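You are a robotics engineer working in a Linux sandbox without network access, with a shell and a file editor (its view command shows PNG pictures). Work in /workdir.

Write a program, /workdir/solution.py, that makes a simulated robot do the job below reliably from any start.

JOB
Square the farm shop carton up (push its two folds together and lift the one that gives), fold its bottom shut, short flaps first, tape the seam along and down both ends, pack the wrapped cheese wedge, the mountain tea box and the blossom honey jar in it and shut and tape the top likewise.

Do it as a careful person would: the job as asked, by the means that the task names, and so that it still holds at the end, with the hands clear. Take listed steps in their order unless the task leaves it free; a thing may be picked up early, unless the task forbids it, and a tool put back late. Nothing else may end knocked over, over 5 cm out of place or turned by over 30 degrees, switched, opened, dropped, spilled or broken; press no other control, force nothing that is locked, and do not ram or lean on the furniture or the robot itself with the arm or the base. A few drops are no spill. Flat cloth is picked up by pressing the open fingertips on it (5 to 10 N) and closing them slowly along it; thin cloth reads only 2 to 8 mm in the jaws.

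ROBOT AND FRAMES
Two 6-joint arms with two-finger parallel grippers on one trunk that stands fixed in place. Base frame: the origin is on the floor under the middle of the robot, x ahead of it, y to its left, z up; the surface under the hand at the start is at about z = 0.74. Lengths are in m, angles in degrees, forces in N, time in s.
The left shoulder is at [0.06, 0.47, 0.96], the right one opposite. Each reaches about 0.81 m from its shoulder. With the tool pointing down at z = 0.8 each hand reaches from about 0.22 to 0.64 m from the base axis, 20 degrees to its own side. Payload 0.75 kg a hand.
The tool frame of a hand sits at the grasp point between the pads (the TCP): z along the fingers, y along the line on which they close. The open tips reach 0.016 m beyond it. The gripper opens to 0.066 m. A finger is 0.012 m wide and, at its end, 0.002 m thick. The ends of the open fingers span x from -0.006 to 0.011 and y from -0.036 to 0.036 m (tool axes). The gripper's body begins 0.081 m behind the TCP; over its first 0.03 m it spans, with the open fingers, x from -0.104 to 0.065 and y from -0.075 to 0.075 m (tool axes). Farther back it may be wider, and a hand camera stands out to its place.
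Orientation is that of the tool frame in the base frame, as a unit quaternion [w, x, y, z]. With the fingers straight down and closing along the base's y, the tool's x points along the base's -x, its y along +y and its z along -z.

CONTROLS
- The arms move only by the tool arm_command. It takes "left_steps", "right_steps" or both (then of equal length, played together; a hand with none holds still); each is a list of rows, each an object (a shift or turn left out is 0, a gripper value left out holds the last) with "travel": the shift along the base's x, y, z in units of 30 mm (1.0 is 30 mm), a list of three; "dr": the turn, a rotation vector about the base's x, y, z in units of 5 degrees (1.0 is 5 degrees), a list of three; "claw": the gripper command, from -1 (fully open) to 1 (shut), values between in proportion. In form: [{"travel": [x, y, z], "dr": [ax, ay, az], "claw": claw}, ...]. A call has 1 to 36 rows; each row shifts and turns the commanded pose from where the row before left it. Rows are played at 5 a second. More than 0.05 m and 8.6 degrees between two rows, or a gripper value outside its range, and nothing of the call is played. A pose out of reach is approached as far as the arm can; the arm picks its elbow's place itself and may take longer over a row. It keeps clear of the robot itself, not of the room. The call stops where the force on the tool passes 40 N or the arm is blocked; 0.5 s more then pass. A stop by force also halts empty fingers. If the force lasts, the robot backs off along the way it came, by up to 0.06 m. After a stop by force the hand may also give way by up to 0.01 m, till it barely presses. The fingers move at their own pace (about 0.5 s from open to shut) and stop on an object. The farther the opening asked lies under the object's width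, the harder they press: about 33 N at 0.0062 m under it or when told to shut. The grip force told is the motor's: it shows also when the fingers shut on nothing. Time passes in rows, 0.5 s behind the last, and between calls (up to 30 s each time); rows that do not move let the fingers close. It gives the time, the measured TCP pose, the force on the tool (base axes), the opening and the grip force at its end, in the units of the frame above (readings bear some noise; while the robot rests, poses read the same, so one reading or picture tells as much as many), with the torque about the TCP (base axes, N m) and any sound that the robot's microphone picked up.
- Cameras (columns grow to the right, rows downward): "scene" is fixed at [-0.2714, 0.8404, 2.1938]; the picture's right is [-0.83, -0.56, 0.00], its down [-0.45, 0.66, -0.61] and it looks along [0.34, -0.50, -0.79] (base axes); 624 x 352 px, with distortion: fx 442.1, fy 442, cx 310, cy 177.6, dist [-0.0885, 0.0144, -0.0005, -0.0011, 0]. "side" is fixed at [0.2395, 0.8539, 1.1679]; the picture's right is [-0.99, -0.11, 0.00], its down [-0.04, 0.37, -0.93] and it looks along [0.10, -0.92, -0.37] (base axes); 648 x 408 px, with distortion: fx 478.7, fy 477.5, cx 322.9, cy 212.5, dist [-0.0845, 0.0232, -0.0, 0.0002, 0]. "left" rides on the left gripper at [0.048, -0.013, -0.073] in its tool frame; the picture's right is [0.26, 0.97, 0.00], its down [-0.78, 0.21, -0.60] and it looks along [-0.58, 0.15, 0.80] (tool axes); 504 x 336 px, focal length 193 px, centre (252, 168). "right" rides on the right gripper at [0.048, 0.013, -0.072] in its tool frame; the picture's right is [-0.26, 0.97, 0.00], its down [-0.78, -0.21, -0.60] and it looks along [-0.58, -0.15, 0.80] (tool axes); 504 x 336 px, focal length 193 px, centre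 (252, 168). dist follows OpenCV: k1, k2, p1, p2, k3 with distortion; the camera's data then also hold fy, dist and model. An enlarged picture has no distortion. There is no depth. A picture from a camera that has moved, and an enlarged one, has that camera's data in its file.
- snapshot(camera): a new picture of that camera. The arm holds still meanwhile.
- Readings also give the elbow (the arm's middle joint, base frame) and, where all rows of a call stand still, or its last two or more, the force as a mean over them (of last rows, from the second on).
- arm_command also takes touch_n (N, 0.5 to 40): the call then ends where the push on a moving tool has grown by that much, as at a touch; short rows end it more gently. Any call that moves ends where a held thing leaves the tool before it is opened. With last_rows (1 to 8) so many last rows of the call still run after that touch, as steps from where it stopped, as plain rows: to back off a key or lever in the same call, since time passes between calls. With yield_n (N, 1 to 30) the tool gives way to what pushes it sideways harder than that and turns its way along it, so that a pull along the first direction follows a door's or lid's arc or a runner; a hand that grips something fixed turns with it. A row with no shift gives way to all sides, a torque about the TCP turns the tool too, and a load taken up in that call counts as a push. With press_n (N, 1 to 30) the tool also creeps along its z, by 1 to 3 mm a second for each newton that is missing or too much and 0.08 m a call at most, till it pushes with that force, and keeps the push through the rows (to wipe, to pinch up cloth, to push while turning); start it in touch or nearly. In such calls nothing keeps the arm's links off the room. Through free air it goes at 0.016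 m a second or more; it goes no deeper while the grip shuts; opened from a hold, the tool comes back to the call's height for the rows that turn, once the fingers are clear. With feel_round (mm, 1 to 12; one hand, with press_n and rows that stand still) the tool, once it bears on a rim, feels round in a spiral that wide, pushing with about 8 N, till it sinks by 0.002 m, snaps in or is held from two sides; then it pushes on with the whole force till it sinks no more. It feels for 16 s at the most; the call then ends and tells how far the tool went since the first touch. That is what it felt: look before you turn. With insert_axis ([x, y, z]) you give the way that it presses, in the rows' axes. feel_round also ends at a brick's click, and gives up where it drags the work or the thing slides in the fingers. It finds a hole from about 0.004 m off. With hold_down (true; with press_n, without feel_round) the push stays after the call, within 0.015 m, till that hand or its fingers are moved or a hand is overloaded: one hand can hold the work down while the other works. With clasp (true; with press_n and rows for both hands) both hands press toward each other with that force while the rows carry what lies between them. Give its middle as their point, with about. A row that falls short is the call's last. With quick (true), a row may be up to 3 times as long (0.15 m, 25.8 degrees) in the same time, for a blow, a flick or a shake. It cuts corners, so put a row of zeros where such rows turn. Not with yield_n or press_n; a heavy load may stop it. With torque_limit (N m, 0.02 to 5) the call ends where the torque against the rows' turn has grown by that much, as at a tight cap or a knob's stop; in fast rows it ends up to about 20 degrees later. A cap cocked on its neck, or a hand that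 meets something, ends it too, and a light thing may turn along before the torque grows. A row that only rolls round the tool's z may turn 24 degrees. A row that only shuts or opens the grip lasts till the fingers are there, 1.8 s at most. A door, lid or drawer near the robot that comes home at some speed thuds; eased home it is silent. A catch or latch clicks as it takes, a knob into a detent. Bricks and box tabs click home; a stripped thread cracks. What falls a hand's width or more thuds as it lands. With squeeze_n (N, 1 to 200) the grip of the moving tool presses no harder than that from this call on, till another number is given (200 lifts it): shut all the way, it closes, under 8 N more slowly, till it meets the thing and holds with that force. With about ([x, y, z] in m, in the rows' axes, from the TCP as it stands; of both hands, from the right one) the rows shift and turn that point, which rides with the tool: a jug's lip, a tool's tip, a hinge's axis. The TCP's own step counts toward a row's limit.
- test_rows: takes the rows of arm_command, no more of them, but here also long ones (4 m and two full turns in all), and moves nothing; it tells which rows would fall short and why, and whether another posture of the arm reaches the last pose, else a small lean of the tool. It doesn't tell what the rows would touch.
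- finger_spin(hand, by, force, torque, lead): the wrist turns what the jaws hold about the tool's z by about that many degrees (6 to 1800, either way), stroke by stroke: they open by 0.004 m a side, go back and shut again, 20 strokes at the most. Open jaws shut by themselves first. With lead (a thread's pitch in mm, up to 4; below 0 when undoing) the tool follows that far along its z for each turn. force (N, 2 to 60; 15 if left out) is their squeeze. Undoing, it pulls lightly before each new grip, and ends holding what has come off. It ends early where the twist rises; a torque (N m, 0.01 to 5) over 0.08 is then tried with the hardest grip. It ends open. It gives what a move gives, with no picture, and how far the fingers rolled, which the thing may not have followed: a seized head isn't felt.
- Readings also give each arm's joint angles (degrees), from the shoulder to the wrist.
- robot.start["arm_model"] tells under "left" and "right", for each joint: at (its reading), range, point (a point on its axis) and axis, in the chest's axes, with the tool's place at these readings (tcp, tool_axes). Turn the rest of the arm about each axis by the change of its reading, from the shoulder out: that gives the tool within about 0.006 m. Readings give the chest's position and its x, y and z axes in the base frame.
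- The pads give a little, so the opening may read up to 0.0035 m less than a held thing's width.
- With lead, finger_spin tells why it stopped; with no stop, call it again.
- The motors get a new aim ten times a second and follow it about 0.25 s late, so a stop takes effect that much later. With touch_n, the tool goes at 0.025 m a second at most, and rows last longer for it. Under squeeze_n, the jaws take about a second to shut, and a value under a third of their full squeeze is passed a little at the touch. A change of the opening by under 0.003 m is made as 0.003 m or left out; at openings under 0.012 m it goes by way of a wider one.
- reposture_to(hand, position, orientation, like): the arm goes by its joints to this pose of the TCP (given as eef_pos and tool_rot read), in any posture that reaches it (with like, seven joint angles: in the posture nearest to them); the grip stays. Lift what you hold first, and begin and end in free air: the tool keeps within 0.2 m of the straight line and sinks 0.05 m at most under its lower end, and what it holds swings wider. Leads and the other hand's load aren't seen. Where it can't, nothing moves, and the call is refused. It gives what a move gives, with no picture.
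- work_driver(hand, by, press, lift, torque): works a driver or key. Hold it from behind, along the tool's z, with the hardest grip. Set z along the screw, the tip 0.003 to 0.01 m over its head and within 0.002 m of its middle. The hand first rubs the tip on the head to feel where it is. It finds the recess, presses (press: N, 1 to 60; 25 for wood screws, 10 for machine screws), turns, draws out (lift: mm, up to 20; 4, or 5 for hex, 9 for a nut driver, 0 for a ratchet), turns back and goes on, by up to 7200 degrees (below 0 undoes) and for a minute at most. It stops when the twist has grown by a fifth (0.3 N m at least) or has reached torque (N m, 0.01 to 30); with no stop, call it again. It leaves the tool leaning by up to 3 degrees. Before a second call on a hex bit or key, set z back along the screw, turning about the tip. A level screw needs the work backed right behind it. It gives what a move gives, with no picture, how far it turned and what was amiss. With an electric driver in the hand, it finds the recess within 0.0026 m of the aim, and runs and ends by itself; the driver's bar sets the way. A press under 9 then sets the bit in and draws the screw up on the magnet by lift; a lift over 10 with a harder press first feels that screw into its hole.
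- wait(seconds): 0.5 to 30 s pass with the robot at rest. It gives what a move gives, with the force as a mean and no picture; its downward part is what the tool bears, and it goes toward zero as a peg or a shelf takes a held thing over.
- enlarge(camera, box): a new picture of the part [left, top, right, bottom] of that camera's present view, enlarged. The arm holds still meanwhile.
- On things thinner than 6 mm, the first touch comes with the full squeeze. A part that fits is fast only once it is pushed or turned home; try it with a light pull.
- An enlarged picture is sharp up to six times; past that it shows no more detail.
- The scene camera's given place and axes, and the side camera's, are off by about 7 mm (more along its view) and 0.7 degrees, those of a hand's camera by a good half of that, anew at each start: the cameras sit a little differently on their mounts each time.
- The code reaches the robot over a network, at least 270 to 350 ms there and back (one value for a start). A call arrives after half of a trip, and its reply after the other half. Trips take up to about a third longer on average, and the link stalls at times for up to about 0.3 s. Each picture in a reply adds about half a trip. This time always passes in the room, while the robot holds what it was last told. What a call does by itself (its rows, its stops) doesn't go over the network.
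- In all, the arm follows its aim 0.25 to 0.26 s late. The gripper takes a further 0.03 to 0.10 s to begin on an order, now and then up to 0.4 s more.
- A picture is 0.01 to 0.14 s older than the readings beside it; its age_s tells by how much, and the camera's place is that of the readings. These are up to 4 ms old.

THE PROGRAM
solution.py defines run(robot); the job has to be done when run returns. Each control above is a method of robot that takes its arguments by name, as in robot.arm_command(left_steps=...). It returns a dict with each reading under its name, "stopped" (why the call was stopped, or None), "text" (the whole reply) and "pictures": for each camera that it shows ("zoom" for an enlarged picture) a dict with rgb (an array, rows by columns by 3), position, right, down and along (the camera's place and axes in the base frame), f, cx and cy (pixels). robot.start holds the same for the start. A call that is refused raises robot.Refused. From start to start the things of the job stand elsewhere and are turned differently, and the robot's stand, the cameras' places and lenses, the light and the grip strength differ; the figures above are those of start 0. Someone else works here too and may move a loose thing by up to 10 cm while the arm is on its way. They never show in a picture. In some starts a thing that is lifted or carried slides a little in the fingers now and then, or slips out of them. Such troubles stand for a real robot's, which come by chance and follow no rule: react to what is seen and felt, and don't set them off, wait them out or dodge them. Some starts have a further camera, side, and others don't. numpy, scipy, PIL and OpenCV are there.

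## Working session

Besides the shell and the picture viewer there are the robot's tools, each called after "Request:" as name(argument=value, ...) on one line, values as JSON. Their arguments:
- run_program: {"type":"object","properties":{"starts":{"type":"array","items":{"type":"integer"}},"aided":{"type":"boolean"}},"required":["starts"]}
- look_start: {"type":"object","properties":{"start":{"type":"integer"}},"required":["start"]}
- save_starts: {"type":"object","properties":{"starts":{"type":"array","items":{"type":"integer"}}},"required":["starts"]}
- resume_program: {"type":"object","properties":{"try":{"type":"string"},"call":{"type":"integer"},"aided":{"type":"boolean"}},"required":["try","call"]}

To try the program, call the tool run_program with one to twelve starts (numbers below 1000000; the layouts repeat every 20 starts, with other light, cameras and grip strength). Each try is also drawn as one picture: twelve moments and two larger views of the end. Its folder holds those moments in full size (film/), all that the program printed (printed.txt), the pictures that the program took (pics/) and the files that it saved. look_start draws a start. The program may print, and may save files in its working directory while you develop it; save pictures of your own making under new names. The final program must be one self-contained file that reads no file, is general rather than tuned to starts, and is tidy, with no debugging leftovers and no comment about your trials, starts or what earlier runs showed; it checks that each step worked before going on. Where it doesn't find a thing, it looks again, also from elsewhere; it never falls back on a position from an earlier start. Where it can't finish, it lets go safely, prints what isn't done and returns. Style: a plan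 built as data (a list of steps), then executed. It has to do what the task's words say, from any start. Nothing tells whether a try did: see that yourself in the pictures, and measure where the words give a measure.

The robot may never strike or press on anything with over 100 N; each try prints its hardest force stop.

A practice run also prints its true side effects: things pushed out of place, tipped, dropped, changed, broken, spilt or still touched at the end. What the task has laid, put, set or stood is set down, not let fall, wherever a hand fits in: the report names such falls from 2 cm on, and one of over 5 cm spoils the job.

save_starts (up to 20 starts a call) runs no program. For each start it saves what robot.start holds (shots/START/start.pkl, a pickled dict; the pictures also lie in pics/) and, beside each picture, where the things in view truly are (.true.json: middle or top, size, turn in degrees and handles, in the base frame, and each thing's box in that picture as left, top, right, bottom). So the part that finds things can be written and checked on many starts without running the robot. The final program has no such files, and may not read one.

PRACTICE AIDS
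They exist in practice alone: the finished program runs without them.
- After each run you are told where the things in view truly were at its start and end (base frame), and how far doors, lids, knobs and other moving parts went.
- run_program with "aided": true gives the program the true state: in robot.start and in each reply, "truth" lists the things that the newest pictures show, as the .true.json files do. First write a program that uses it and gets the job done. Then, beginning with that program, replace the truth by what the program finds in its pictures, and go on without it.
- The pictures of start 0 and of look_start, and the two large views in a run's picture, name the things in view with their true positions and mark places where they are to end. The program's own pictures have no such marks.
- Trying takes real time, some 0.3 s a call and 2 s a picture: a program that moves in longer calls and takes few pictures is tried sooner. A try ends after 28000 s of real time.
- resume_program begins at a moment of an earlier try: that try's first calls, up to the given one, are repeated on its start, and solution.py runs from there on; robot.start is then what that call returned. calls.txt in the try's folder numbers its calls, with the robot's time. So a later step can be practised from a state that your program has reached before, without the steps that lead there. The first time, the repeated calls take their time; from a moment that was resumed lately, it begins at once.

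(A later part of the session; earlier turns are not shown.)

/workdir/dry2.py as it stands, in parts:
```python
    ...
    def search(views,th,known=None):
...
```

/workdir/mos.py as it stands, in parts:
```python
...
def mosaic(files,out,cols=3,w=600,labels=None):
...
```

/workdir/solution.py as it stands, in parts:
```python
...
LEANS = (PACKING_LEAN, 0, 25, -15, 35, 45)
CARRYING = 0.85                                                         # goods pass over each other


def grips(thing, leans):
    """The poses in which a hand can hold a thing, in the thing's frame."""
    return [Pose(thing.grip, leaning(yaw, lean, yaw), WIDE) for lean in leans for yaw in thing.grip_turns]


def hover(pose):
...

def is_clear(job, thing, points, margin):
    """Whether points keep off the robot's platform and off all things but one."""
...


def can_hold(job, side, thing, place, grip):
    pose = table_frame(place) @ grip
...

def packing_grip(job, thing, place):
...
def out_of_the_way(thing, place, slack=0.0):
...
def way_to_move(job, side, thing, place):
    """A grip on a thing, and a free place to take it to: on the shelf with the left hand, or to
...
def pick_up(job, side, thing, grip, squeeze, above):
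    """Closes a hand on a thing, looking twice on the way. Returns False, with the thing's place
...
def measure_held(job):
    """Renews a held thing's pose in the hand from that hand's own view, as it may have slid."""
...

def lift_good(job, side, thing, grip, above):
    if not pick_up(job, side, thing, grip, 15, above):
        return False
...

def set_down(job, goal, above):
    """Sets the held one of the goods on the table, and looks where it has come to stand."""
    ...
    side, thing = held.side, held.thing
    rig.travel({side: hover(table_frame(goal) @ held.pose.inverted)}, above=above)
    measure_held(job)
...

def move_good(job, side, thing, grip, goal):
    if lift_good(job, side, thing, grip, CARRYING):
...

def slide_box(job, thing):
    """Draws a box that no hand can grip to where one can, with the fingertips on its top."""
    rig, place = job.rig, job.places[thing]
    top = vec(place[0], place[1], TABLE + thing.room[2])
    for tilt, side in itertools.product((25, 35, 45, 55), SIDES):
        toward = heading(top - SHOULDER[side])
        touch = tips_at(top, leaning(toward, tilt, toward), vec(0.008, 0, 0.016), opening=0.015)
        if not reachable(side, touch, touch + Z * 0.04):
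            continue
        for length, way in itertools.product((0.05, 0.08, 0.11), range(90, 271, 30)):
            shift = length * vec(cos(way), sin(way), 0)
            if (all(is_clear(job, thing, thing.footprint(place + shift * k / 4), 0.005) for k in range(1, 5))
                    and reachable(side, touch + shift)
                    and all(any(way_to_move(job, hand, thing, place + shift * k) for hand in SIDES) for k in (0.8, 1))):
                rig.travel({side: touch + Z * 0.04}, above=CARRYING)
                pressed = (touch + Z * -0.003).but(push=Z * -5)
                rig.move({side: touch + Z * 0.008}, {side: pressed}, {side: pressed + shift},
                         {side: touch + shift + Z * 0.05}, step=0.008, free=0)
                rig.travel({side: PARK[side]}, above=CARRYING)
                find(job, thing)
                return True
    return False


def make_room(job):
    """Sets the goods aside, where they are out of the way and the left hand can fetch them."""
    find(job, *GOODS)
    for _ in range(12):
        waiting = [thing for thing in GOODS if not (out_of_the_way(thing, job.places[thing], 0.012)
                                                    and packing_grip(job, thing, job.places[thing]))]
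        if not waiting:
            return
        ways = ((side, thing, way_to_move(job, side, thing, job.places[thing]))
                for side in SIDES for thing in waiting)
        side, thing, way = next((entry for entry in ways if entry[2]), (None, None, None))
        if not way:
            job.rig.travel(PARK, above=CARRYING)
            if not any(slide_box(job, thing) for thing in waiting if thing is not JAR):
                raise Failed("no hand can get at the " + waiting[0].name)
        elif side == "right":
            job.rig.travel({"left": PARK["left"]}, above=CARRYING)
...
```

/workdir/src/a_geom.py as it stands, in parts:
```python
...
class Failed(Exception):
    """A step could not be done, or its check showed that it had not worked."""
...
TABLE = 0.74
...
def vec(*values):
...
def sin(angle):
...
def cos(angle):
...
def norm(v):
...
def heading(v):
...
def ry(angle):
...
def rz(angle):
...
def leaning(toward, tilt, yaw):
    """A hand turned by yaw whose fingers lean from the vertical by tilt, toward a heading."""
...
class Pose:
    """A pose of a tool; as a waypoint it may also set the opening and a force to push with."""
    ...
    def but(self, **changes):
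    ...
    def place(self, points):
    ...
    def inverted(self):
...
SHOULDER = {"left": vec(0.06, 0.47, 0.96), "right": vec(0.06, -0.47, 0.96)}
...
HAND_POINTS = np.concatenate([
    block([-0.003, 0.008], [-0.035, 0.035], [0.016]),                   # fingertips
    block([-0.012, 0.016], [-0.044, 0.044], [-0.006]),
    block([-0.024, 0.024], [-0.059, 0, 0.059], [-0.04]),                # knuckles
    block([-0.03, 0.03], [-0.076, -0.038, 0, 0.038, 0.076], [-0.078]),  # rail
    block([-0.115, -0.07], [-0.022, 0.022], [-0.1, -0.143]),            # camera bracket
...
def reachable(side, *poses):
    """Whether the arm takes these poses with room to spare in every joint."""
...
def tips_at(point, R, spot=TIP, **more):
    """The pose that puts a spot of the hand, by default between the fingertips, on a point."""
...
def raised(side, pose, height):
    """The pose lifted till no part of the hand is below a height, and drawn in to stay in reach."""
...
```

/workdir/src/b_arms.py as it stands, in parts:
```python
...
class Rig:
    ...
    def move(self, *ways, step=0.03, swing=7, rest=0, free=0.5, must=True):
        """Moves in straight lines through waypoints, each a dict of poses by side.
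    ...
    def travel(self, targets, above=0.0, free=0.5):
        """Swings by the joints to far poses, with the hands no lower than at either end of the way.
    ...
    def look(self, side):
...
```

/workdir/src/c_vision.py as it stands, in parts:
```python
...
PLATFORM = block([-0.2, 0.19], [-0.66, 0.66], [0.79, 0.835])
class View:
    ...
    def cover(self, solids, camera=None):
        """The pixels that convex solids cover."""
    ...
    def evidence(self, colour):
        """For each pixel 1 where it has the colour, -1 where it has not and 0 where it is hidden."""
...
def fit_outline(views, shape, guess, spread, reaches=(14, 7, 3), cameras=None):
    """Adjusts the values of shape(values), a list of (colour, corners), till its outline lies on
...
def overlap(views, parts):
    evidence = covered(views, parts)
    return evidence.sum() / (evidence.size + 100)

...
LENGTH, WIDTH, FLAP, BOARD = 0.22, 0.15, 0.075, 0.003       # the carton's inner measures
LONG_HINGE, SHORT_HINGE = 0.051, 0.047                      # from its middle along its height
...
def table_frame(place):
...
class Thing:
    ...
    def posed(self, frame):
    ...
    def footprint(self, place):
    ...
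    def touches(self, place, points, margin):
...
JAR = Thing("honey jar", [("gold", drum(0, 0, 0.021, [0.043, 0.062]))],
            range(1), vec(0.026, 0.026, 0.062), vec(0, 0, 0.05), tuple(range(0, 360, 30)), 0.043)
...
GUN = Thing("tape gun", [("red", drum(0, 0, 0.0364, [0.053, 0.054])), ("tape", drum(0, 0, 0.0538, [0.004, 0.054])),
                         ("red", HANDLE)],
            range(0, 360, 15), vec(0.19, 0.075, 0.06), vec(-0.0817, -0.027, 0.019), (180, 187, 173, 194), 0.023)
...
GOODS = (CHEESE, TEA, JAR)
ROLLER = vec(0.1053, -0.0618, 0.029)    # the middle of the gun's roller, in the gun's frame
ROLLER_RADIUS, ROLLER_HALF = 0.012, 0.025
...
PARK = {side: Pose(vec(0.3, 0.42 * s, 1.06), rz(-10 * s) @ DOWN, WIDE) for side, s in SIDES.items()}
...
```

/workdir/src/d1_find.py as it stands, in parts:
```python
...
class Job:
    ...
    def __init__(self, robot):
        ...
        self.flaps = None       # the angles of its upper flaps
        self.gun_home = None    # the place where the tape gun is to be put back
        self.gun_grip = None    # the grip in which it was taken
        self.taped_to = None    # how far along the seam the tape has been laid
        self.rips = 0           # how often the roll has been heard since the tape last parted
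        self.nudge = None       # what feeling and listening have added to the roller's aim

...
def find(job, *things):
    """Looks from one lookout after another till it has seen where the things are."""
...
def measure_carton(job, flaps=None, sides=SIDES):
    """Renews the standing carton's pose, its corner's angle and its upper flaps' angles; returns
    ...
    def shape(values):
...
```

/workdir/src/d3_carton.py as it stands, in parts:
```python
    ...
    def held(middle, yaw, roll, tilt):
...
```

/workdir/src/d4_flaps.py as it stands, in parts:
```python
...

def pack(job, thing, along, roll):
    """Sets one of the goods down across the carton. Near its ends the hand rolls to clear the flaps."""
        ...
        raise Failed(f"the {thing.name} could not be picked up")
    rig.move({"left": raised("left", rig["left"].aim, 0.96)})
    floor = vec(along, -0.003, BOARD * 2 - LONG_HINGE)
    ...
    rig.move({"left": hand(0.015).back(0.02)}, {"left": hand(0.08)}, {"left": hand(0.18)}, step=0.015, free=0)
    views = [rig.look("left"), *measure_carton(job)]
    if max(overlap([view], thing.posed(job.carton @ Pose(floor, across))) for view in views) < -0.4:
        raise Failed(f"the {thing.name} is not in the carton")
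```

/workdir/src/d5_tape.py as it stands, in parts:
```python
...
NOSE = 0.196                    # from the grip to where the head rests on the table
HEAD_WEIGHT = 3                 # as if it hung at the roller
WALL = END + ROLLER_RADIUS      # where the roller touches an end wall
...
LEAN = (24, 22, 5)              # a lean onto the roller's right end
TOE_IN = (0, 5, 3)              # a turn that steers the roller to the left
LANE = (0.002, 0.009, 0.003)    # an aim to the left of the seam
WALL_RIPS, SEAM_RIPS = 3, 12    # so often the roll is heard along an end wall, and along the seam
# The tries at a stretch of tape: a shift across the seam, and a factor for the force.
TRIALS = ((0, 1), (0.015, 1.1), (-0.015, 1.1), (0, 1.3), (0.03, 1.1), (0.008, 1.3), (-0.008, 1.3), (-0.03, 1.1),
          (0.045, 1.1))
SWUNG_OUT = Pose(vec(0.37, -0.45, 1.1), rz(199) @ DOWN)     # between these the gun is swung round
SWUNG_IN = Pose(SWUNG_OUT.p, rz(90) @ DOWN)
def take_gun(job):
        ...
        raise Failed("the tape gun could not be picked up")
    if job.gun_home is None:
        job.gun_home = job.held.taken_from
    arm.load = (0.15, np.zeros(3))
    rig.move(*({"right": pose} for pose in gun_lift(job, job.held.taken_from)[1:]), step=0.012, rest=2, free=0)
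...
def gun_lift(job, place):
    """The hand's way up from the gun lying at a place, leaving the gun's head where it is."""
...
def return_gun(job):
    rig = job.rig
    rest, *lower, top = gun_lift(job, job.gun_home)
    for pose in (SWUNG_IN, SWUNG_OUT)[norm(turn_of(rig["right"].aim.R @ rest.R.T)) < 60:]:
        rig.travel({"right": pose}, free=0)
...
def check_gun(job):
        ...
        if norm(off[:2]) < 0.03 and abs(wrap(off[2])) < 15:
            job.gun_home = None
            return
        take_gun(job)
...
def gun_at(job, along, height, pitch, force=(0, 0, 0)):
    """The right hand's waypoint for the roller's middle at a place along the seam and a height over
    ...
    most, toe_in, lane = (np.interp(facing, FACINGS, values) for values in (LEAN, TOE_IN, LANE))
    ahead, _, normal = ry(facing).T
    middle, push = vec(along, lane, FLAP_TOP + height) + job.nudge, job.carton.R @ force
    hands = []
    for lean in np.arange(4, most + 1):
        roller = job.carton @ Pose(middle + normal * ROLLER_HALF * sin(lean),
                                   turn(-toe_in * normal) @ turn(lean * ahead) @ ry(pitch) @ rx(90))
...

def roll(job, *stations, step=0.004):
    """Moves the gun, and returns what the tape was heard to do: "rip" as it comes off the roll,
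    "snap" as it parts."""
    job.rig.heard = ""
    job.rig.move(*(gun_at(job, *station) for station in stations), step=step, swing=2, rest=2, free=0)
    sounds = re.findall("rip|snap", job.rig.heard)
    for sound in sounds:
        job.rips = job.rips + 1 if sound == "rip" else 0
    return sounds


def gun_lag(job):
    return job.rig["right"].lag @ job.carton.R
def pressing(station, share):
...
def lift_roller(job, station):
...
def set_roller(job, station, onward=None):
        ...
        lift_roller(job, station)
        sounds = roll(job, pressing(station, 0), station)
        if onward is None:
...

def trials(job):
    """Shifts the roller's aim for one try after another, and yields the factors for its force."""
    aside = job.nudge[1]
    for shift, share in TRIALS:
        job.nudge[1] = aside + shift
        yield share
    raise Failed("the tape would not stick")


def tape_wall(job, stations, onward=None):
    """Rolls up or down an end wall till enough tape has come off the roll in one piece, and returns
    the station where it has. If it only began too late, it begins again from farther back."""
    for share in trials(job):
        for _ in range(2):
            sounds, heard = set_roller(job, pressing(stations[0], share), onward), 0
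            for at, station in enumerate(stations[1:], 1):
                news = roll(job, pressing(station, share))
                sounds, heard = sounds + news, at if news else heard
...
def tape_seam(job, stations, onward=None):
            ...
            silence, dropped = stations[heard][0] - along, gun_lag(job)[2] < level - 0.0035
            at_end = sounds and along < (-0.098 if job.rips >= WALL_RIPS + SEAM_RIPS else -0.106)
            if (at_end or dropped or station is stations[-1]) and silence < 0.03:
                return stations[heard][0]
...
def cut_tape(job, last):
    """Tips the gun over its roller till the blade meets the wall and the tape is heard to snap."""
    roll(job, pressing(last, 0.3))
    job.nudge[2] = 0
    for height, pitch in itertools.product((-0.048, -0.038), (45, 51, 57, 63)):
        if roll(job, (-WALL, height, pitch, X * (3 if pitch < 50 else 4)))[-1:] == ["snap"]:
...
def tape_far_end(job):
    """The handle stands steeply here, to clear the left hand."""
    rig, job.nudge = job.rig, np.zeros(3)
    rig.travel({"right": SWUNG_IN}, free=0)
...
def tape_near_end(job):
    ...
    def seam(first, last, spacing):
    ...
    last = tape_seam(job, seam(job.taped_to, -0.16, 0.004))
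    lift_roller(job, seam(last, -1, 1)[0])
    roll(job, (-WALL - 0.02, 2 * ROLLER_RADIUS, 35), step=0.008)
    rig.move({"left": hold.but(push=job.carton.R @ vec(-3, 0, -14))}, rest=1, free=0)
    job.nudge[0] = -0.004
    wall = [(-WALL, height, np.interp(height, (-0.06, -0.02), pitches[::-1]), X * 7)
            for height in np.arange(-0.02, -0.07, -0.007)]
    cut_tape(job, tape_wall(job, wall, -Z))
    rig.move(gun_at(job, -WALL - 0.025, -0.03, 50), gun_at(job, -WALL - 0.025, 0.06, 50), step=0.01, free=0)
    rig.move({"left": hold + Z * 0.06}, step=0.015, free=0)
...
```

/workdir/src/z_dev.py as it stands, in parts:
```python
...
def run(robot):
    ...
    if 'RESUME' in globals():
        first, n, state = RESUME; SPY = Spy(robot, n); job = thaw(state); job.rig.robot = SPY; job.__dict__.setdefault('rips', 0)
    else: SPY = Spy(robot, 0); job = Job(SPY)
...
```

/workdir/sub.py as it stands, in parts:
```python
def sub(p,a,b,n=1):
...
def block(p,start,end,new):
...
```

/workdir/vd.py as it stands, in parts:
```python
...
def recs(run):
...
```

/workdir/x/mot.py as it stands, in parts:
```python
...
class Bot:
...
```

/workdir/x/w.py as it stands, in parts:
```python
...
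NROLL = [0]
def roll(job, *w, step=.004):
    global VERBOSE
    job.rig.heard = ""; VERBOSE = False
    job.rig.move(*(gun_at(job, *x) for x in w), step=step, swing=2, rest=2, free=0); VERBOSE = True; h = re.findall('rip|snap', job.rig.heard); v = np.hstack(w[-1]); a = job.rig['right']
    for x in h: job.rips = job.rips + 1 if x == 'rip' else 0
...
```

View /workdir/v/a.png

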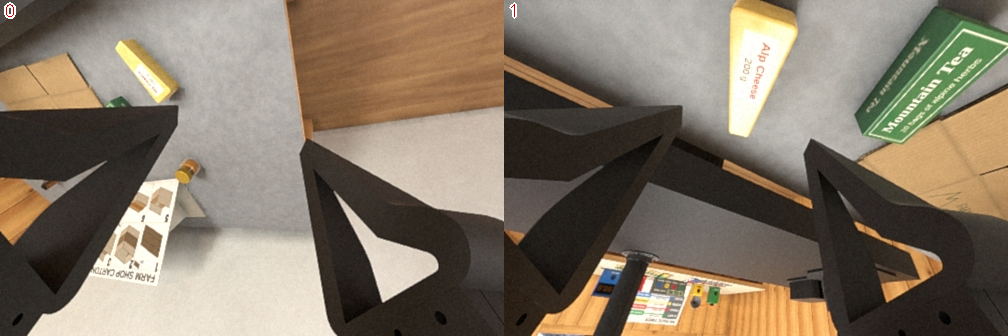

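```bash
cd /workdir; cat vd.py | head -40; cat t15.py; cat sub.py
```

```text
import pickle,cv2,numpy as np,glob,types,time,sys
from mos import mosaic
np.set_printoptions(precision=3,suppress=True,linewidth=200)
S=types.ModuleType('S'); sys.modules['S']=S; exec(''.join(open(f).read() for f in sorted(glob.glob('/workdir/src/[a-e]*_*.py'))),S.__dict__)
def recs(run):
    out=[]
    with open(glob.glob(f'runs/{run}')[0]+'/views.pkl','rb') as f:
        while True:
            try: r=pickle.load(f)
            except EOFError: break
            r['pic']['rgb']=cv2.imdecode(np.frombuffer(r['png'],np.uint8),1); out.append(r)
    return out
def arms(): return {s:types.SimpleNamespace(side=s,errors=np.zeros(17)) for s in S.SIDES}
def mkview(r,A,own=False):
    a=A[r['side']]; p=r['pic']; a.opening=r['opening']
    if own: a.errors=r['errors']
    if 'joints' in r: a.joints=r['joints']
    else:
        R=np.array([p['right'],p['down'],p['along']]).T@r['camera'][1].T; a.joints=S.inverse(a.side,S.Pose(np.array(p['position'])-R@r['camera'][0],R))
    a.pose=S.true_pose(a.side,a.joints,a.errors); v=S.View(a,p); v.rec=r; return v
def show(v,parts=None,colour=None,sc=1,reach=3):
    im=v.rec['pic']['rgb'][:,:,::-1].copy()
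    if colour:
        e=v.evidence(colour); im[e==0]=im[e==0]//2+(60,0,0); im[e>0]=im[e>0]//2+(0,110,0)
    im=cv2.resize(im,None,fx=sc,fy=sc,interpolation=cv2.INTER_CUBIC)
    if parts is not None:
        for p in v.project(S.points_of(S.outline(v,parts,v.camera()),parts)): cv2.circle(im,tuple(np.int32(np.clip((p+.5)*sc-.5,-1e4,1e4)*4)),4,(255,0,255),-1,shift=2)
        for p in S.match_edges(v,parts,v.camera(),reach)[1]: cv2.circle(im,tuple(np.int32(((p+.5)*sc-.5)*4)),3,(0,255,255),-1,shift=2)
    return im
def truth(R):
    T={}
    for r in R: T.update(r['truth'])
    return T
from vd import *
V=[mkview(r,arms(),True) for r in recs(sys.argv[1]) if r['n'] in eval(sys.argv[2])]
mosaic([show(v) for v in V],'v/a.png',2,504); print([(v.rec['n'],v.rec['side']) for v in V])
def sub(p,a,b,n=1):
    p='/workdir/src/'+[f for f in __import__('os').listdir('/workdir/src') if f.startswith(p)][0]
    s=open(p).read(); assert s.count(a)>=1,(p,a); open(p,'w').write(s.replace(a,b) if n==0 else s.replace(a,b,n))
def block(p,start,end,new):
    p='/workdir/src/'+[f for f in __import__('os').listdir('/workdir/src') if f.startswith(p)][0]
    s=open(p).read(); a=s.index(start); b=s.index(end,a+1) if end else len(s); open(p,'w').write(s[:a]+new+s[b:])
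```

```bash
cd /workdir; cat > t22.py <<'E'
from vd import *
# t22.py RUN call THING : search with known = truth
r=[r for r in recs(sys.argv[1]) if r['n']==int(sys.argv[2])][0]; v=mkview(r,arms(),True); T=getattr(S,sys.argv[3])
t=[t for k,t in r['truth'].items() if k.endswith(T.name)][0]; pl=np.r_[t['centre'][:2],t['yaw']]
f=S.fit_outline([v],lambda x:T.posed(S.table_frame(x)+S.Z*x[3]),np.r_[pl,0],(.05,.05,30,.003),(20,10,5,3))
print(pl,f.values,f.support,f.matched,f.in_sight,S.overlap([v],T.shape(f.values)),S.search([v],T,pl))
m=v.cover([c for _,c in T.shape(f.values)]); print(np.percentile(v.hue[m],[5,25,50,75,95]),np.percentile(v.saturation[m],[5,25,50,75,95]),np.percentile(v.value[m],[5,25,50,75,95]))
mosaic([show(v,T.shape(f.values),T.parts[0][0])],'v/a.png',1,504)
E
python3 t22.py 083_start1 63 CHEESE; python3 t22.py 083_start1 95 CHEESE
```

```text
[   0.312    0.008 -160.   ] [   0.302    0.001 -160.072   -0.004] 0.7796610169491526 [46] [54] 0.14602588 None
[-159.858 -141.351   47.612   67.139  138.274] [0.02  0.038 0.079 0.232 0.412] [172.666 243.339 252.368 254.587 261.303]
[   0.312    0.008 -160.   ] [   0.306    0.002 -160.389   -0.002] 0.7543859649122807 [43] [52] 0.17092188 None
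[-152.651 -141.109   42.183   64.075  107.244] [0.022 0.052 0.07  0.243 0.547] [183.594 242.971 253.501 259.914 264.455]
```

View /workdir/v/a.png

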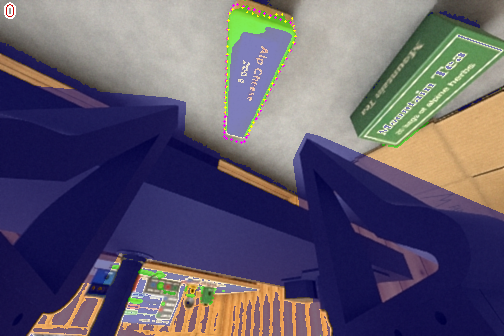

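```bash
cd /workdir; for r in 083_start0 083_start14 083_start2 079_start10 079_start3; do echo $r; grep "search.*tape gun" runs/$r/log.txt | sed 's/  */ /g' | cut -c1-110 | awk 'NR%2==0'; done; grep "^==\|search.*cheese" runs/083_start2/log.txt | sed 's/  */ /g' | head -12 | cut -c1-120; grep -n "^3[67][0-9]" runs/083_start2/calls.txt | cut -c1-80 | tail -7
```

```text
083_start0
 search c157 tape gun [ 0.389 -0.479 28.182] true ([0.365, -0.506, 0.769], 28.0, 0)
 search c161 tape gun [ 0.388 -0.477 28.385] true ([0.365, -0.506, 0.769], 28.0, 0)
 search c375 tape gun [ 0.406 -0.471 24.98 ] true ([0.379, -0.497, 0.769], 25.0, 0)
 search c496 tape gun [ 0.406 -0.471 25.082] true []
 search c500 tape gun [ 0.404 -0.47 24.75 ] true ([0.379, -0.497, 0.769], 25.0, 0)
 search c726 tape gun [ 0.428 -0.472 28.062] true ([0.402, -0.499, 0.769], 28.0, 0)
083_start14
 search c162 tape gun [ 0.432 -0.673 10.683] true []
 search c166 tape gun [ 0.427 -0.671 10.844] true ([0.394, -0.686, 0.769], 10.0, 0)
 search c369 tape gun [ 0.445 -0.672 10.881] true ([0.407, -0.685, 0.769], 10.0, 0)
 search c490 tape gun [ 0.445 -0.672 10.893] true []
 search c494 tape gun [ 0.44 -0.67 11.609] true ([0.407, -0.685, 0.769], 10.0, 0)
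 search c669 tape gun [ 0.457 -0.678 8.399] true ([0.418, -0.69, 0.769], 8.0, 0)
083_start2
 search c164 tape gun [ 0.41 -0.494 23.22 ] true []
 search c168 tape gun [ 0.407 -0.492 23.299] true ([0.378, -0.516, 0.769], 23.0, 0)
 search c330 tape gun [ 0.422 -0.491 22.8 ] true ([0.39, -0.513, 0.769], 23.0, 0)
079_start10
 search c156 tape gun [ 0.437 -0.517 10.21 ] true []
 search c160 tape gun [ 0.433 -0.515 10.5 ] true ([0.394, -0.536, 0.769], 10.0, 0)
 search c169 tape gun [ 0.439 -0.516 7.371] true []
 search c173 tape gun [ 0.435 -0.514 7.596] true ([0.395, -0.533, 0.769], 7.0, 0)
 search c182 tape gun [ 0.439 -0.515 7.585] true []
 search c186 tape gun [ 0.436 -0.513 7.742] true ([0.396, -0.533, 0.769], 7.0, 0)
 search c331 tape gun [ 0.457 -0.512 9.078] true ([0.414, -0.531, 0.769], 9.0, 0)
 search c448 tape gun [ 0.457 -0.512 9.088] true []
 search c452 tape gun [ 0.454 -0.511 9.306] true ([0.414, -0.531, 0.769], 9.0, 0)
 search c644 tape gun [ 0.489 -0.517 10.453] true ([0.446, -0.537, 0.769], 10.0, 0)
 search c649 tape gun [ 0.489 -0.517 10.442] true ([0.446, -0.537, 0.769], 10.0, 0)
 search c653 tape gun [ 0.485 -0.516 11.031] true ([0.446, -0.537, 0.769], 10.0, 0)
 search c669 tape gun [ 0.466 -0.513 8.318] true ([0.422, -0.531, 0.769], 8.0, 0)
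079_start3
 search c200 tape gun [ 0.428 -0.605 10.756] true []
 search c204 tape gun [ 0.427 -0.604 11.838] true ([0.391, -0.624, 0.769], 11.0, 0)
 search c303 tape gun [ 0.435 -0.607 11.018] true ([0.398, -0.627, 0.769], 11.0, 0)
== 0 find the flat carton and calibrate the arms (call 0)
== 1 set the goods aside (call 47)
 search c49 cheese wedge [ 0.251 0.128 142.848] true ([0.246, 0.128, 0.76], 143.0, 0)
 search c51 cheese wedge [ 0.254 0.131 142.713] true ([0.246, 0.128, 0.76], 143.0, 0)
 search c53 cheese wedge [ 0.254 0.13 142.672] true ([0.246, 0.128, 0.76], 143.0, 0)
 search c64 cheese wedge [ 0.573 0.256 59.929] true ([0.566, 0.256, 0.76], 60.0, 0)
== 2 slide the flat carton between the arms (call 95)
== 3 square the carton up (call 109)
== 4 stand it bottom up (call 123)
== 5 fold the bottom's short flaps (call 134)
== 6 turn the seam toward the robot (call 142)
== 7 fold the bottom's long flaps (call 152)
367:367 967.1 s snapshot
368:368 973.7 s arm_command
369:369 974.0 s snapshot
370:370 976.2 s arm_command
371:371 976.5 s snapshot
372:372 983.8 s arm_command
373:373 984.1 s snapshot
```

```bash
cd /workdir
cat > x/ed1.py <<'E'
import sys; sys.path.insert(0,'/workdir')
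from sub import *
# vision
sub('c_',"return evidence.sum() / (evidence.size + 100)","return evidence.sum() / (np.abs(evidence).sum() + 100)")
# taping
sub('d5',"""TOE_IN = (0, 5, 3)              # a turn that steers the roller to the left
LANE = (0.002, 0.009, 0.003)    # an aim to the left of the seam
""","""TOE_IN = (-8, 5, 3)             # a turn about their normal
LANE = (0.004, 0.013, 0.008)    # an aim to the left of the seam
SEATING = 0.05                  # this high over the flaps it leans the other way, to hang on its tail
""")
block('d5',"# The tries at a stretch","SWUNG_OUT =","SHIFTS = (0.013, -0.013, 0.026, -0.026, 0.04)               # across the seam, where the tape won't stick\n")
sub('d5',"""    ahead, _, normal = ry(facing).T
""","""    most = np.interp(height, (ROLLER_RADIUS, 2 * ROLLER_RADIUS, SEATING), (most, 0, -35))
    ahead, _, normal = ry(facing).T
""")
sub('d5',"for lean in np.arange(4, most + 1):","for lean in np.arange(min(most, 4), most + 0.5):")
sub('d5',"ROLLER_HALF * sin(lean),","ROLLER_HALF * sin(abs(lean)),")
block('d5',"def roll(","def gun_lag",'''def roll(job, *stations, step=0.004):
    """Moves the gun, and returns what the tape was heard to do: "rip" as it comes off the roll,
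    "snap" as it parts."""
    job.rig.heard = ""
    job.rig.move(*(gun_at(job, *station) for station in stations), step=step, swing=step * 500, rest=2, free=0)
    sounds = re.findall("rip|snap", job.rig.heard)
    job.sounds += sounds
    return sounds


''')
sub('d5',"sounds = roll(job, pressing(station, 0), station)","sounds = roll(job, pressing(station, 0), station, step=0.008)")
block('d5',"def trials(","def tape_wall",'''def trials(job):
    """Yields the factor for the roller's force, for one try after another. Where the tape has been
    heard it tries again harder, and else it shifts the aim across the seam."""
    lane, shifts, share = job.nudge[1], list(SHIFTS), 1
    for attempt in range(10):
        before = len(job.sounds)
        yield share
        if len(job.sounds) > before and (attempt == 0 or job.nudge[1] != lane):
            lane, shifts, share = job.nudge[1], list(SHIFTS), 1.2
        elif shifts:
            job.nudge[1], share = lane + shifts.pop(0), 1.15
        else:
            break
    raise Failed("the tape would not stick")


''')
sub('d5',"""            at_end = sounds and along < (-0.098 if job.rips >= WALL_RIPS + SEAM_RIPS else -0.106)
""","""            whole = job.sounds[-WALL_RIPS - SEAM_RIPS:] == ["rip"] * (WALL_RIPS + SEAM_RIPS)
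            at_end = sounds and along < (-0.098 if whole else -0.106)
""")
sub('d5',"    roll(job, pressing(last, 0.3))\n","    roll(job, (-WALL, last[1] + 0.006, last[2], X * 2))\n")
block('d5',"    rig, job.nudge = job.rig, np.zeros(3)","    job.nudge[2] = 0\n    roll(job, (WALL, -0.005",'''    rig, job.nudge, job.sounds = job.rig, np.zeros(3), []
    rig.travel({"right": SWUNG_IN}, free=0)
    rig.travel(gun_at(job, WALL + 0.03, SEATING, 70), free=0)
    measure_held(job)
    rig["right"].contact = job.held.pose.place(ROLLER)
    rig.move(gun_at(job, WALL + 0.025, 0.03, 72), gun_at(job, WALL + 0.015, -0.045, 76), step=0.012, rest=2)
    tape_wall(job, [(WALL, height, 76, X * -9) for height in np.arange(-0.045, 0.017, 0.007)])
''')
sub('d5',"""    lift_roller(job, seam(last, -1, 1)[0])
    roll(job, (-WALL - 0.02, 2 * ROLLER_RADIUS, 35), step=0.008)
""","""    roll(job, (last, 2 * ROLLER_RADIUS, 35), (-WALL - 0.03, SEATING, 35), (-WALL - 0.025, 0.03, 30), step=0.012)
""")
sub('d5',"for height in np.arange(-0.02, -0.07, -0.007)]","for height in np.arange(-0.016, -0.07, -0.007)]")
sub('d5','gun_at(job, -WALL - 0.025, 0.06, 50), step=0.01','gun_at(job, -WALL - 0.03, 0.03, 50), step=0.01')
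sub('d1',"        self.rips = 0           # how often the roll has been heard since the tape last parted\n","        self.sounds = []        # what the tape has been heard to do\n")
# gun home
sub('d5',"""    if job.gun_home is None:
        job.gun_home = job.held.taken_from
""","""    if job.gun_home is None or job.gun_left is not None and norm((job.held.taken_from - job.gun_left)[:2]) > 0.02:
        job.gun_home = job.held.taken_from
    job.gun_left = None
""")
sub('d5',"            job.gun_home = None\n","            job.gun_left = job.places[GUN]\n")
sub('d1',"        self.gun_grip = None ","        self.gun_left = None    # where it was seen once it was back; if it moves on, someone else did that\n        self.gun_grip = None ")
sub('d5',"    rest, *lower, top = gun_lift(job, job.gun_home)\n","    rest, *lower, top = gun_lift(job, job.gun_home - rz(job.gun_home[2]) @ X * SKID)\n")
sub('d5',"HEAD_WEIGHT = 3 ","SKID = 0.014                    # the head slides forward as the handle is laid down\nHEAD_WEIGHT = 3 ")
E
python3 x/ed1.py; sed -i 's/    for x in h: job.rips = .*/    job.sounds += h/; s/step=step, swing=2, rest=2/step=step, swing=step * 500, rest=2/' x/w.py; sed -i "s/job.__dict__.setdefault('rips', 0)/job.__dict__.setdefault('sounds', []); job.__dict__.setdefault('gun_left', None)/" src/z_dev.py
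cat > t23.py <<'E'
from vd import *
# colour area inside the carton's opening in the views of the pack steps
ims=[]
for run in sys.argv[1:]:
  for r in recs(run):
    if r['tag'] in (15,16,17,18):
        v=mkview(r,arms(),True); F=S.Pose(S.vec(.36,-.012,S.UPRIGHT),S.rz(-17)); m=v.cover([F.place(S.block((-.11,.11),(-.075,.075),[.05]))])
        if v.tool.p[2]>.93: print(r['tag'],r['n'],r['side'],v.tool.p.round(2),(m&v.past_fingers).sum(),[int((m&(v.evidence(c)>0)).sum()) for c in ('yellow','green','gold')]); ims.append(show(v,None,'yellow'))
mosaic(ims[:12],'v/a.png',4,300)
E
python3 t23.py 083_start0; grep -h overlap runs/083_start0/log.txt runs/083_start14/log.txt | tr '\n' ' '
```

```text
15 411 left [0.33 0.13 1.15] 8790 [0, 0, 0]
15 412 right [ 0.33 -0.19  1.16] 7390 [0, 0, 0]
16 423 left [ 0.38 -0.02  0.97] 31607 [11582, 0, 935]
16 428 left [ 0.38 -0.02  0.96] 31524 [2058, 0, 257]
16 430 left [0.33 0.13 1.15] 8847 [1154, 0, 164]
16 431 right [ 0.33 -0.19  1.16] 7377 [817, 0, 74]
17 442 left [0.33 0.   0.96] 41751 [7341, 18212, 2225]
17 447 left [0.33 0.   0.97] 39541 [7220, 1214, 3371]
17 449 left [0.33 0.13 1.16] 8839 [1184, 1657, 303]
17 450 right [ 0.33 -0.19  1.16] 7396 [1009, 983, 72]
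18 461 left [ 0.36 -0.    0.98] 29666 [2460, 1180, 2511]
18 466 left [ 0.36 -0.01  0.97] 28825 [4319, 1347, 1834]
18 468 left [0.33 0.13 1.15] 8869 [1280, 1676, 705]
18 469 right [ 0.33 -0.19  1.16] 7327 [1086, 971, 451]
   overlap 0.16    overlap 0.65    overlap 0.45    overlap -0.39    overlap 0.78    overlap 0.29    overlap 0.21    overlap 0.61    overlap 0.58    overlap 0.27    overlap 0.70    overlap 0.44    overlap -0.68    overlap 0.58    overlap 0.28    overlap -0.54    overlap 0.58    overlap 0.61 
```

View /workdir/v/a.png

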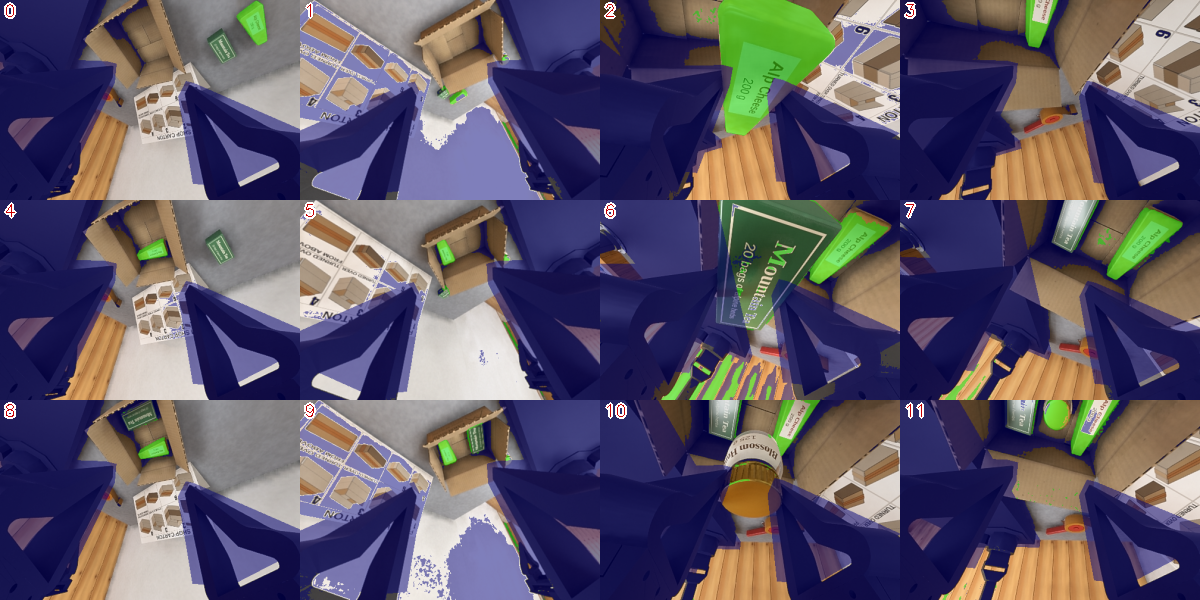

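```bash
cd /workdir; cat > x/ed2.py <<'E'
import sys; sys.path.insert(0,'/workdir')
from sub import *
# ---- goods
sub('d2',"CARRYING = 0.85                                                         # goods pass over each other\n",
"""CARRYING = 0.85                                                         # goods pass over each other
OPEN_CARTON = [block([-0.116, 0.116], [-0.081, 0.081], [-0.06, 0.05]),  # its walls, and its spread flaps
               block([-0.116, 0.116], [-0.125, 0.125], [0.05, 0.13])]


def headroom(job):
    return CARRYING if job.carton is None else 0.96
""")
block('d2',"def is_clear(","def can_hold",'''def inside(box, points, margin=0.0):
    return ((box.min(0) - margin < points) & (points < box.max(0) + margin)).all(1).any()


def is_clear(job, thing, points, margin):
    """Whether points keep off the robot's platform, the carton and all things but one."""
    return not (inside(PLATFORM, points)
                or job.carton and any(inside(box, job.carton.inverted.place(points), margin) for box in OPEN_CARTON)
                or any(other.touches(place, points, margin)
                       for other, place in job.places.items() if other is not thing))


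''')
sub('d2',"""def lift_good(job, side, thing, grip, above):
    if not pick_up(job, side, thing, grip, 15, above):""","""def lift_good(job, side, thing, grip):
    if not pick_up(job, side, thing, grip, 15, headroom(job)):""")
sub('d2',"def set_down(job, goal, above):","def set_down(job, goal):")
sub('d2',"@ held.pose.inverted)}, above=above)","@ held.pose.inverted)}, above=headroom(job))")
block('d2',"def move_good(",None,'''def slide_box(job, thing):
    """Draws a box that no hand can grip to where one can, with the fingertips on its top."""
    rig, place = job.rig, job.places[thing]
    top = vec(place[0], place[1], TABLE + thing.room[2])
    for tilt, side in itertools.product((25, 35, 45, 55), SIDES):
        toward = heading(top - SHOULDER[side])
        touch = tips_at(top, leaning(toward, tilt, toward), vec(0.008, 0, 0.016), opening=0.015)
        if not reachable(side, touch, touch + Z * 0.04) or not is_clear(job, thing, touch.place(HAND_POINTS), 0.004):
            continue
        for length, way in itertools.product((0.05, 0.08, 0.11), (180, 150, 210, 120, 240, 90, 270, 60, 30)):
            shift = length * vec(cos(way), sin(way), 0)
            swept = np.concatenate([thing.footprint(place + shift * k / 4) for k in range(1, 5)])
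            if (is_clear(job, thing, np.r_[swept, (touch + shift).place(HAND_POINTS)], 0.004)
                    and reachable(side, touch + shift)
                    and all(any(way_to_move(job, hand, thing, place + shift * k) for hand in SIDES) for k in (0.8, 1))):
                rig.travel({side: touch + Z * 0.04}, above=headroom(job))
                pressed = (touch + Z * -0.003).but(push=Z * -5)
                rig.move({side: touch + Z * 0.008}, {side: pressed}, {side: pressed + shift},
                         {side: touch + shift + Z * 0.05}, step=0.008, free=0)
                rig.travel({side: PARK[side]}, above=headroom(job))
                find(job, thing)
                return True
    return False


def set_aside(job, things):
    """Brings goods to where the left hand can fetch them, and where they leave room for the carton."""
    rig = job.rig

    def ready(thing):
        place = job.places[thing]
        return (job.carton or out_of_the_way(thing, place, 0.012)) and packing_grip(job, thing, place)

    for _ in range(12):
        waiting = [thing for thing in things if not ready(thing)]
        if not waiting:
            return
        ways = ((side, thing, way_to_move(job, side, thing, job.places[thing]))
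                for side in SIDES for thing in waiting)
        side, thing, way = next((entry for entry in ways if entry[2]), (None, None, None))
        if side != "left":
            rig.travel(PARK, above=headroom(job))
        if not way:
            if not any(slide_box(job, thing) for thing in waiting if thing is not JAR):
                raise Failed("no hand can get at the " + waiting[0].name)
        elif lift_good(job, side, thing, way[0]):
            set_down(job, way[1])
        if side == "right":
            rig.travel({side: PARK[side]}, above=headroom(job))
    raise Failed("the goods could not be set aside")


def make_room(job):
    find(job, *GOODS)
    set_aside(job, GOODS)
''')
# ---- pack
block('d4',"def pack(","    rig.move({\"left\": raised(\"left\", rig[\"left\"].aim, 0.96)})",'''def is_packed(job, thing):
    """Whether more of a thing's colour shows in the carton than before it was first fetched."""
    views = measure_carton(job)
    opening = job.carton.place(block([-LENGTH / 2, LENGTH / 2], [-WIDTH / 2, WIDTH / 2], [LONG_HINGE]))
    pixels = sum((view.evidence(thing.parts[0][0])[view.cover([opening])] > 0).sum() for view in views)
    return pixels > job.colour_inside.setdefault(thing, pixels) + 200


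def pack(job, thing, along, roll):
    """Sets one of the goods down across the carton. Near its ends the hand rolls to clear the flaps."""
    rig = job.rig
    if is_packed(job, thing):
        return
    if thing not in job.places:
        find(job, thing)
    for _ in range(5):
        set_aside(job, [thing])
        grip = packing_grip(job, thing, job.places[thing])
        if lift_good(job, "left", thing, grip):
            break
    else:
        raise Failed(f"the {thing.name} could not be picked up")
''')
sub('d4','rig.move({"left": raised("left", rig["left"].aim, 0.96)})','rig.move({"left": raised("left", rig["left"].aim, headroom(job))})')
block('d4','    views = [rig.look("left"), *measure_carton(job)]',"        raise Failed(f\"the {thing.name} is not in the carton","    if not is_packed(job, thing):\n")
sub('d1',"        self.gun_home = None ","        self.colour_inside = {}     # by thing: how much of its colour the carton showed without it\n        self.gun_home = None ")
E
python3 x/ed2.py; grep -n "measure_carton\|measure_lying\|job.carton\b.*=\|job.corner" src/[a-e]*.py | cut -c1-170
```

```text
src/d1_find.py:114:def measure_carton(job, flaps=None, sides=SIDES):
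src/d1_find.py:125:    x, y, yaw, job.corner, *job.flaps = fit_carton(views, shape, [guess], (0.03, 0.03, 10, 3, 10, 10, 10, 10))
src/d1_find.py:126:    job.carton = Pose(vec(x, y, height), rz(yaw))
src/d3_carton.py:13:def measure_lying(job, *guesses):
src/d3_carton.py:41:        job.places[FLAT_CARTON] = measure_lying(job, np.r_[place, FLAT], np.r_[SQUARING_PLACE, FLAT])[:3]
src/d3_carton.py:97:        x, y, yaw, corner = measure_lying(job, *(
src/d3_carton.py:101:            job.carton = Pose(lying_frame(x, y, yaw, corner).p, rz(yaw + 90))
src/d3_carton.py:133:    job.carton = Pose(goal, rz(90))
src/d3_carton.py:134:    measure_carton(job, (0, 0, 0, 0))
src/d3_carton.py:135:    if abs(job.corner - 90) > 12:
src/d3_carton.py:153:    job.carton = Pose(WORK_PLACE + Z * BOTTOM_UP, rz(WORK_YAW))
src/d3_carton.py:154:    measure_carton(job, (0, 95, 0, 95))
src/d3_carton.py:191:    job.carton = Pose(WORK_PLACE + Z * UPRIGHT, rz(WORK_YAW))
src/d3_carton.py:201:            job.carton, job.flaps = Pose(vec(x, y, UPRIGHT), rz(yaw)), (0, 0, 0, 0)
src/d4_flaps.py:27:        return {side: job.carton @ tips_at((end * (END - inward), 0, SHORT_HINGE + up), hand(end, lean), opening=0)
src/d4_flaps.py:44:    measure_carton(job, (0, 95, 0, 95))
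src/d4_flaps.py:49:    measure_carton(job, (job.flaps[0], 80, job.flaps[2], 80))
src/d4_flaps.py:66:    return job.carton @ tips_at(point, leaning(90, lean, 90), opening=0)
src/d4_flaps.py:81:    measure_carton(job, (90, 90, 90, 90), ["right"])
src/d4_flaps.py:98:        return job.carton @ tips_at((0, 0.035, LONG_HINGE + height), leaning(-90, lean, 90), opening=WIDE)
src/d4_flaps.py:110:    rig.move({"left": holder(0.02, 10)}, {"left": holder(0.1, 20) + job.carton.R @ Y * 0.03}, step=0.012, free=0)
src/d4_flaps.py:131:        measure_carton(job, (-33, 0, -33, 0))
src/d4_flaps.py:139:    views = measure_carton(job)
src/d5_tape.py:242:    rig.move({"left": left.back(0.025)}, {"left": left + job.carton.R @ vec(-0.01, 0.15, 0.05)}, step=0.015, free=0)
src/d5_tape.py:245:    hold = job.carton @ tips_at((0.08, 0.012, FLAP_TOP), leaning(-70, 35, -160), opening=0.03)
src/d5_tape.py:246:    rig.travel({"left": hold + job.carton.R @ vec(0, 0.12, 0.07)}, free=0)
src/d5_tape.py:251:    rig.move({"left": hold.but(push=job.carton.R @ vec(-3, 0, -14))}, rest=1, free=0)
src/d5_tape.py:285:    measure_carton(job, (90, 90, 90, 90))
```

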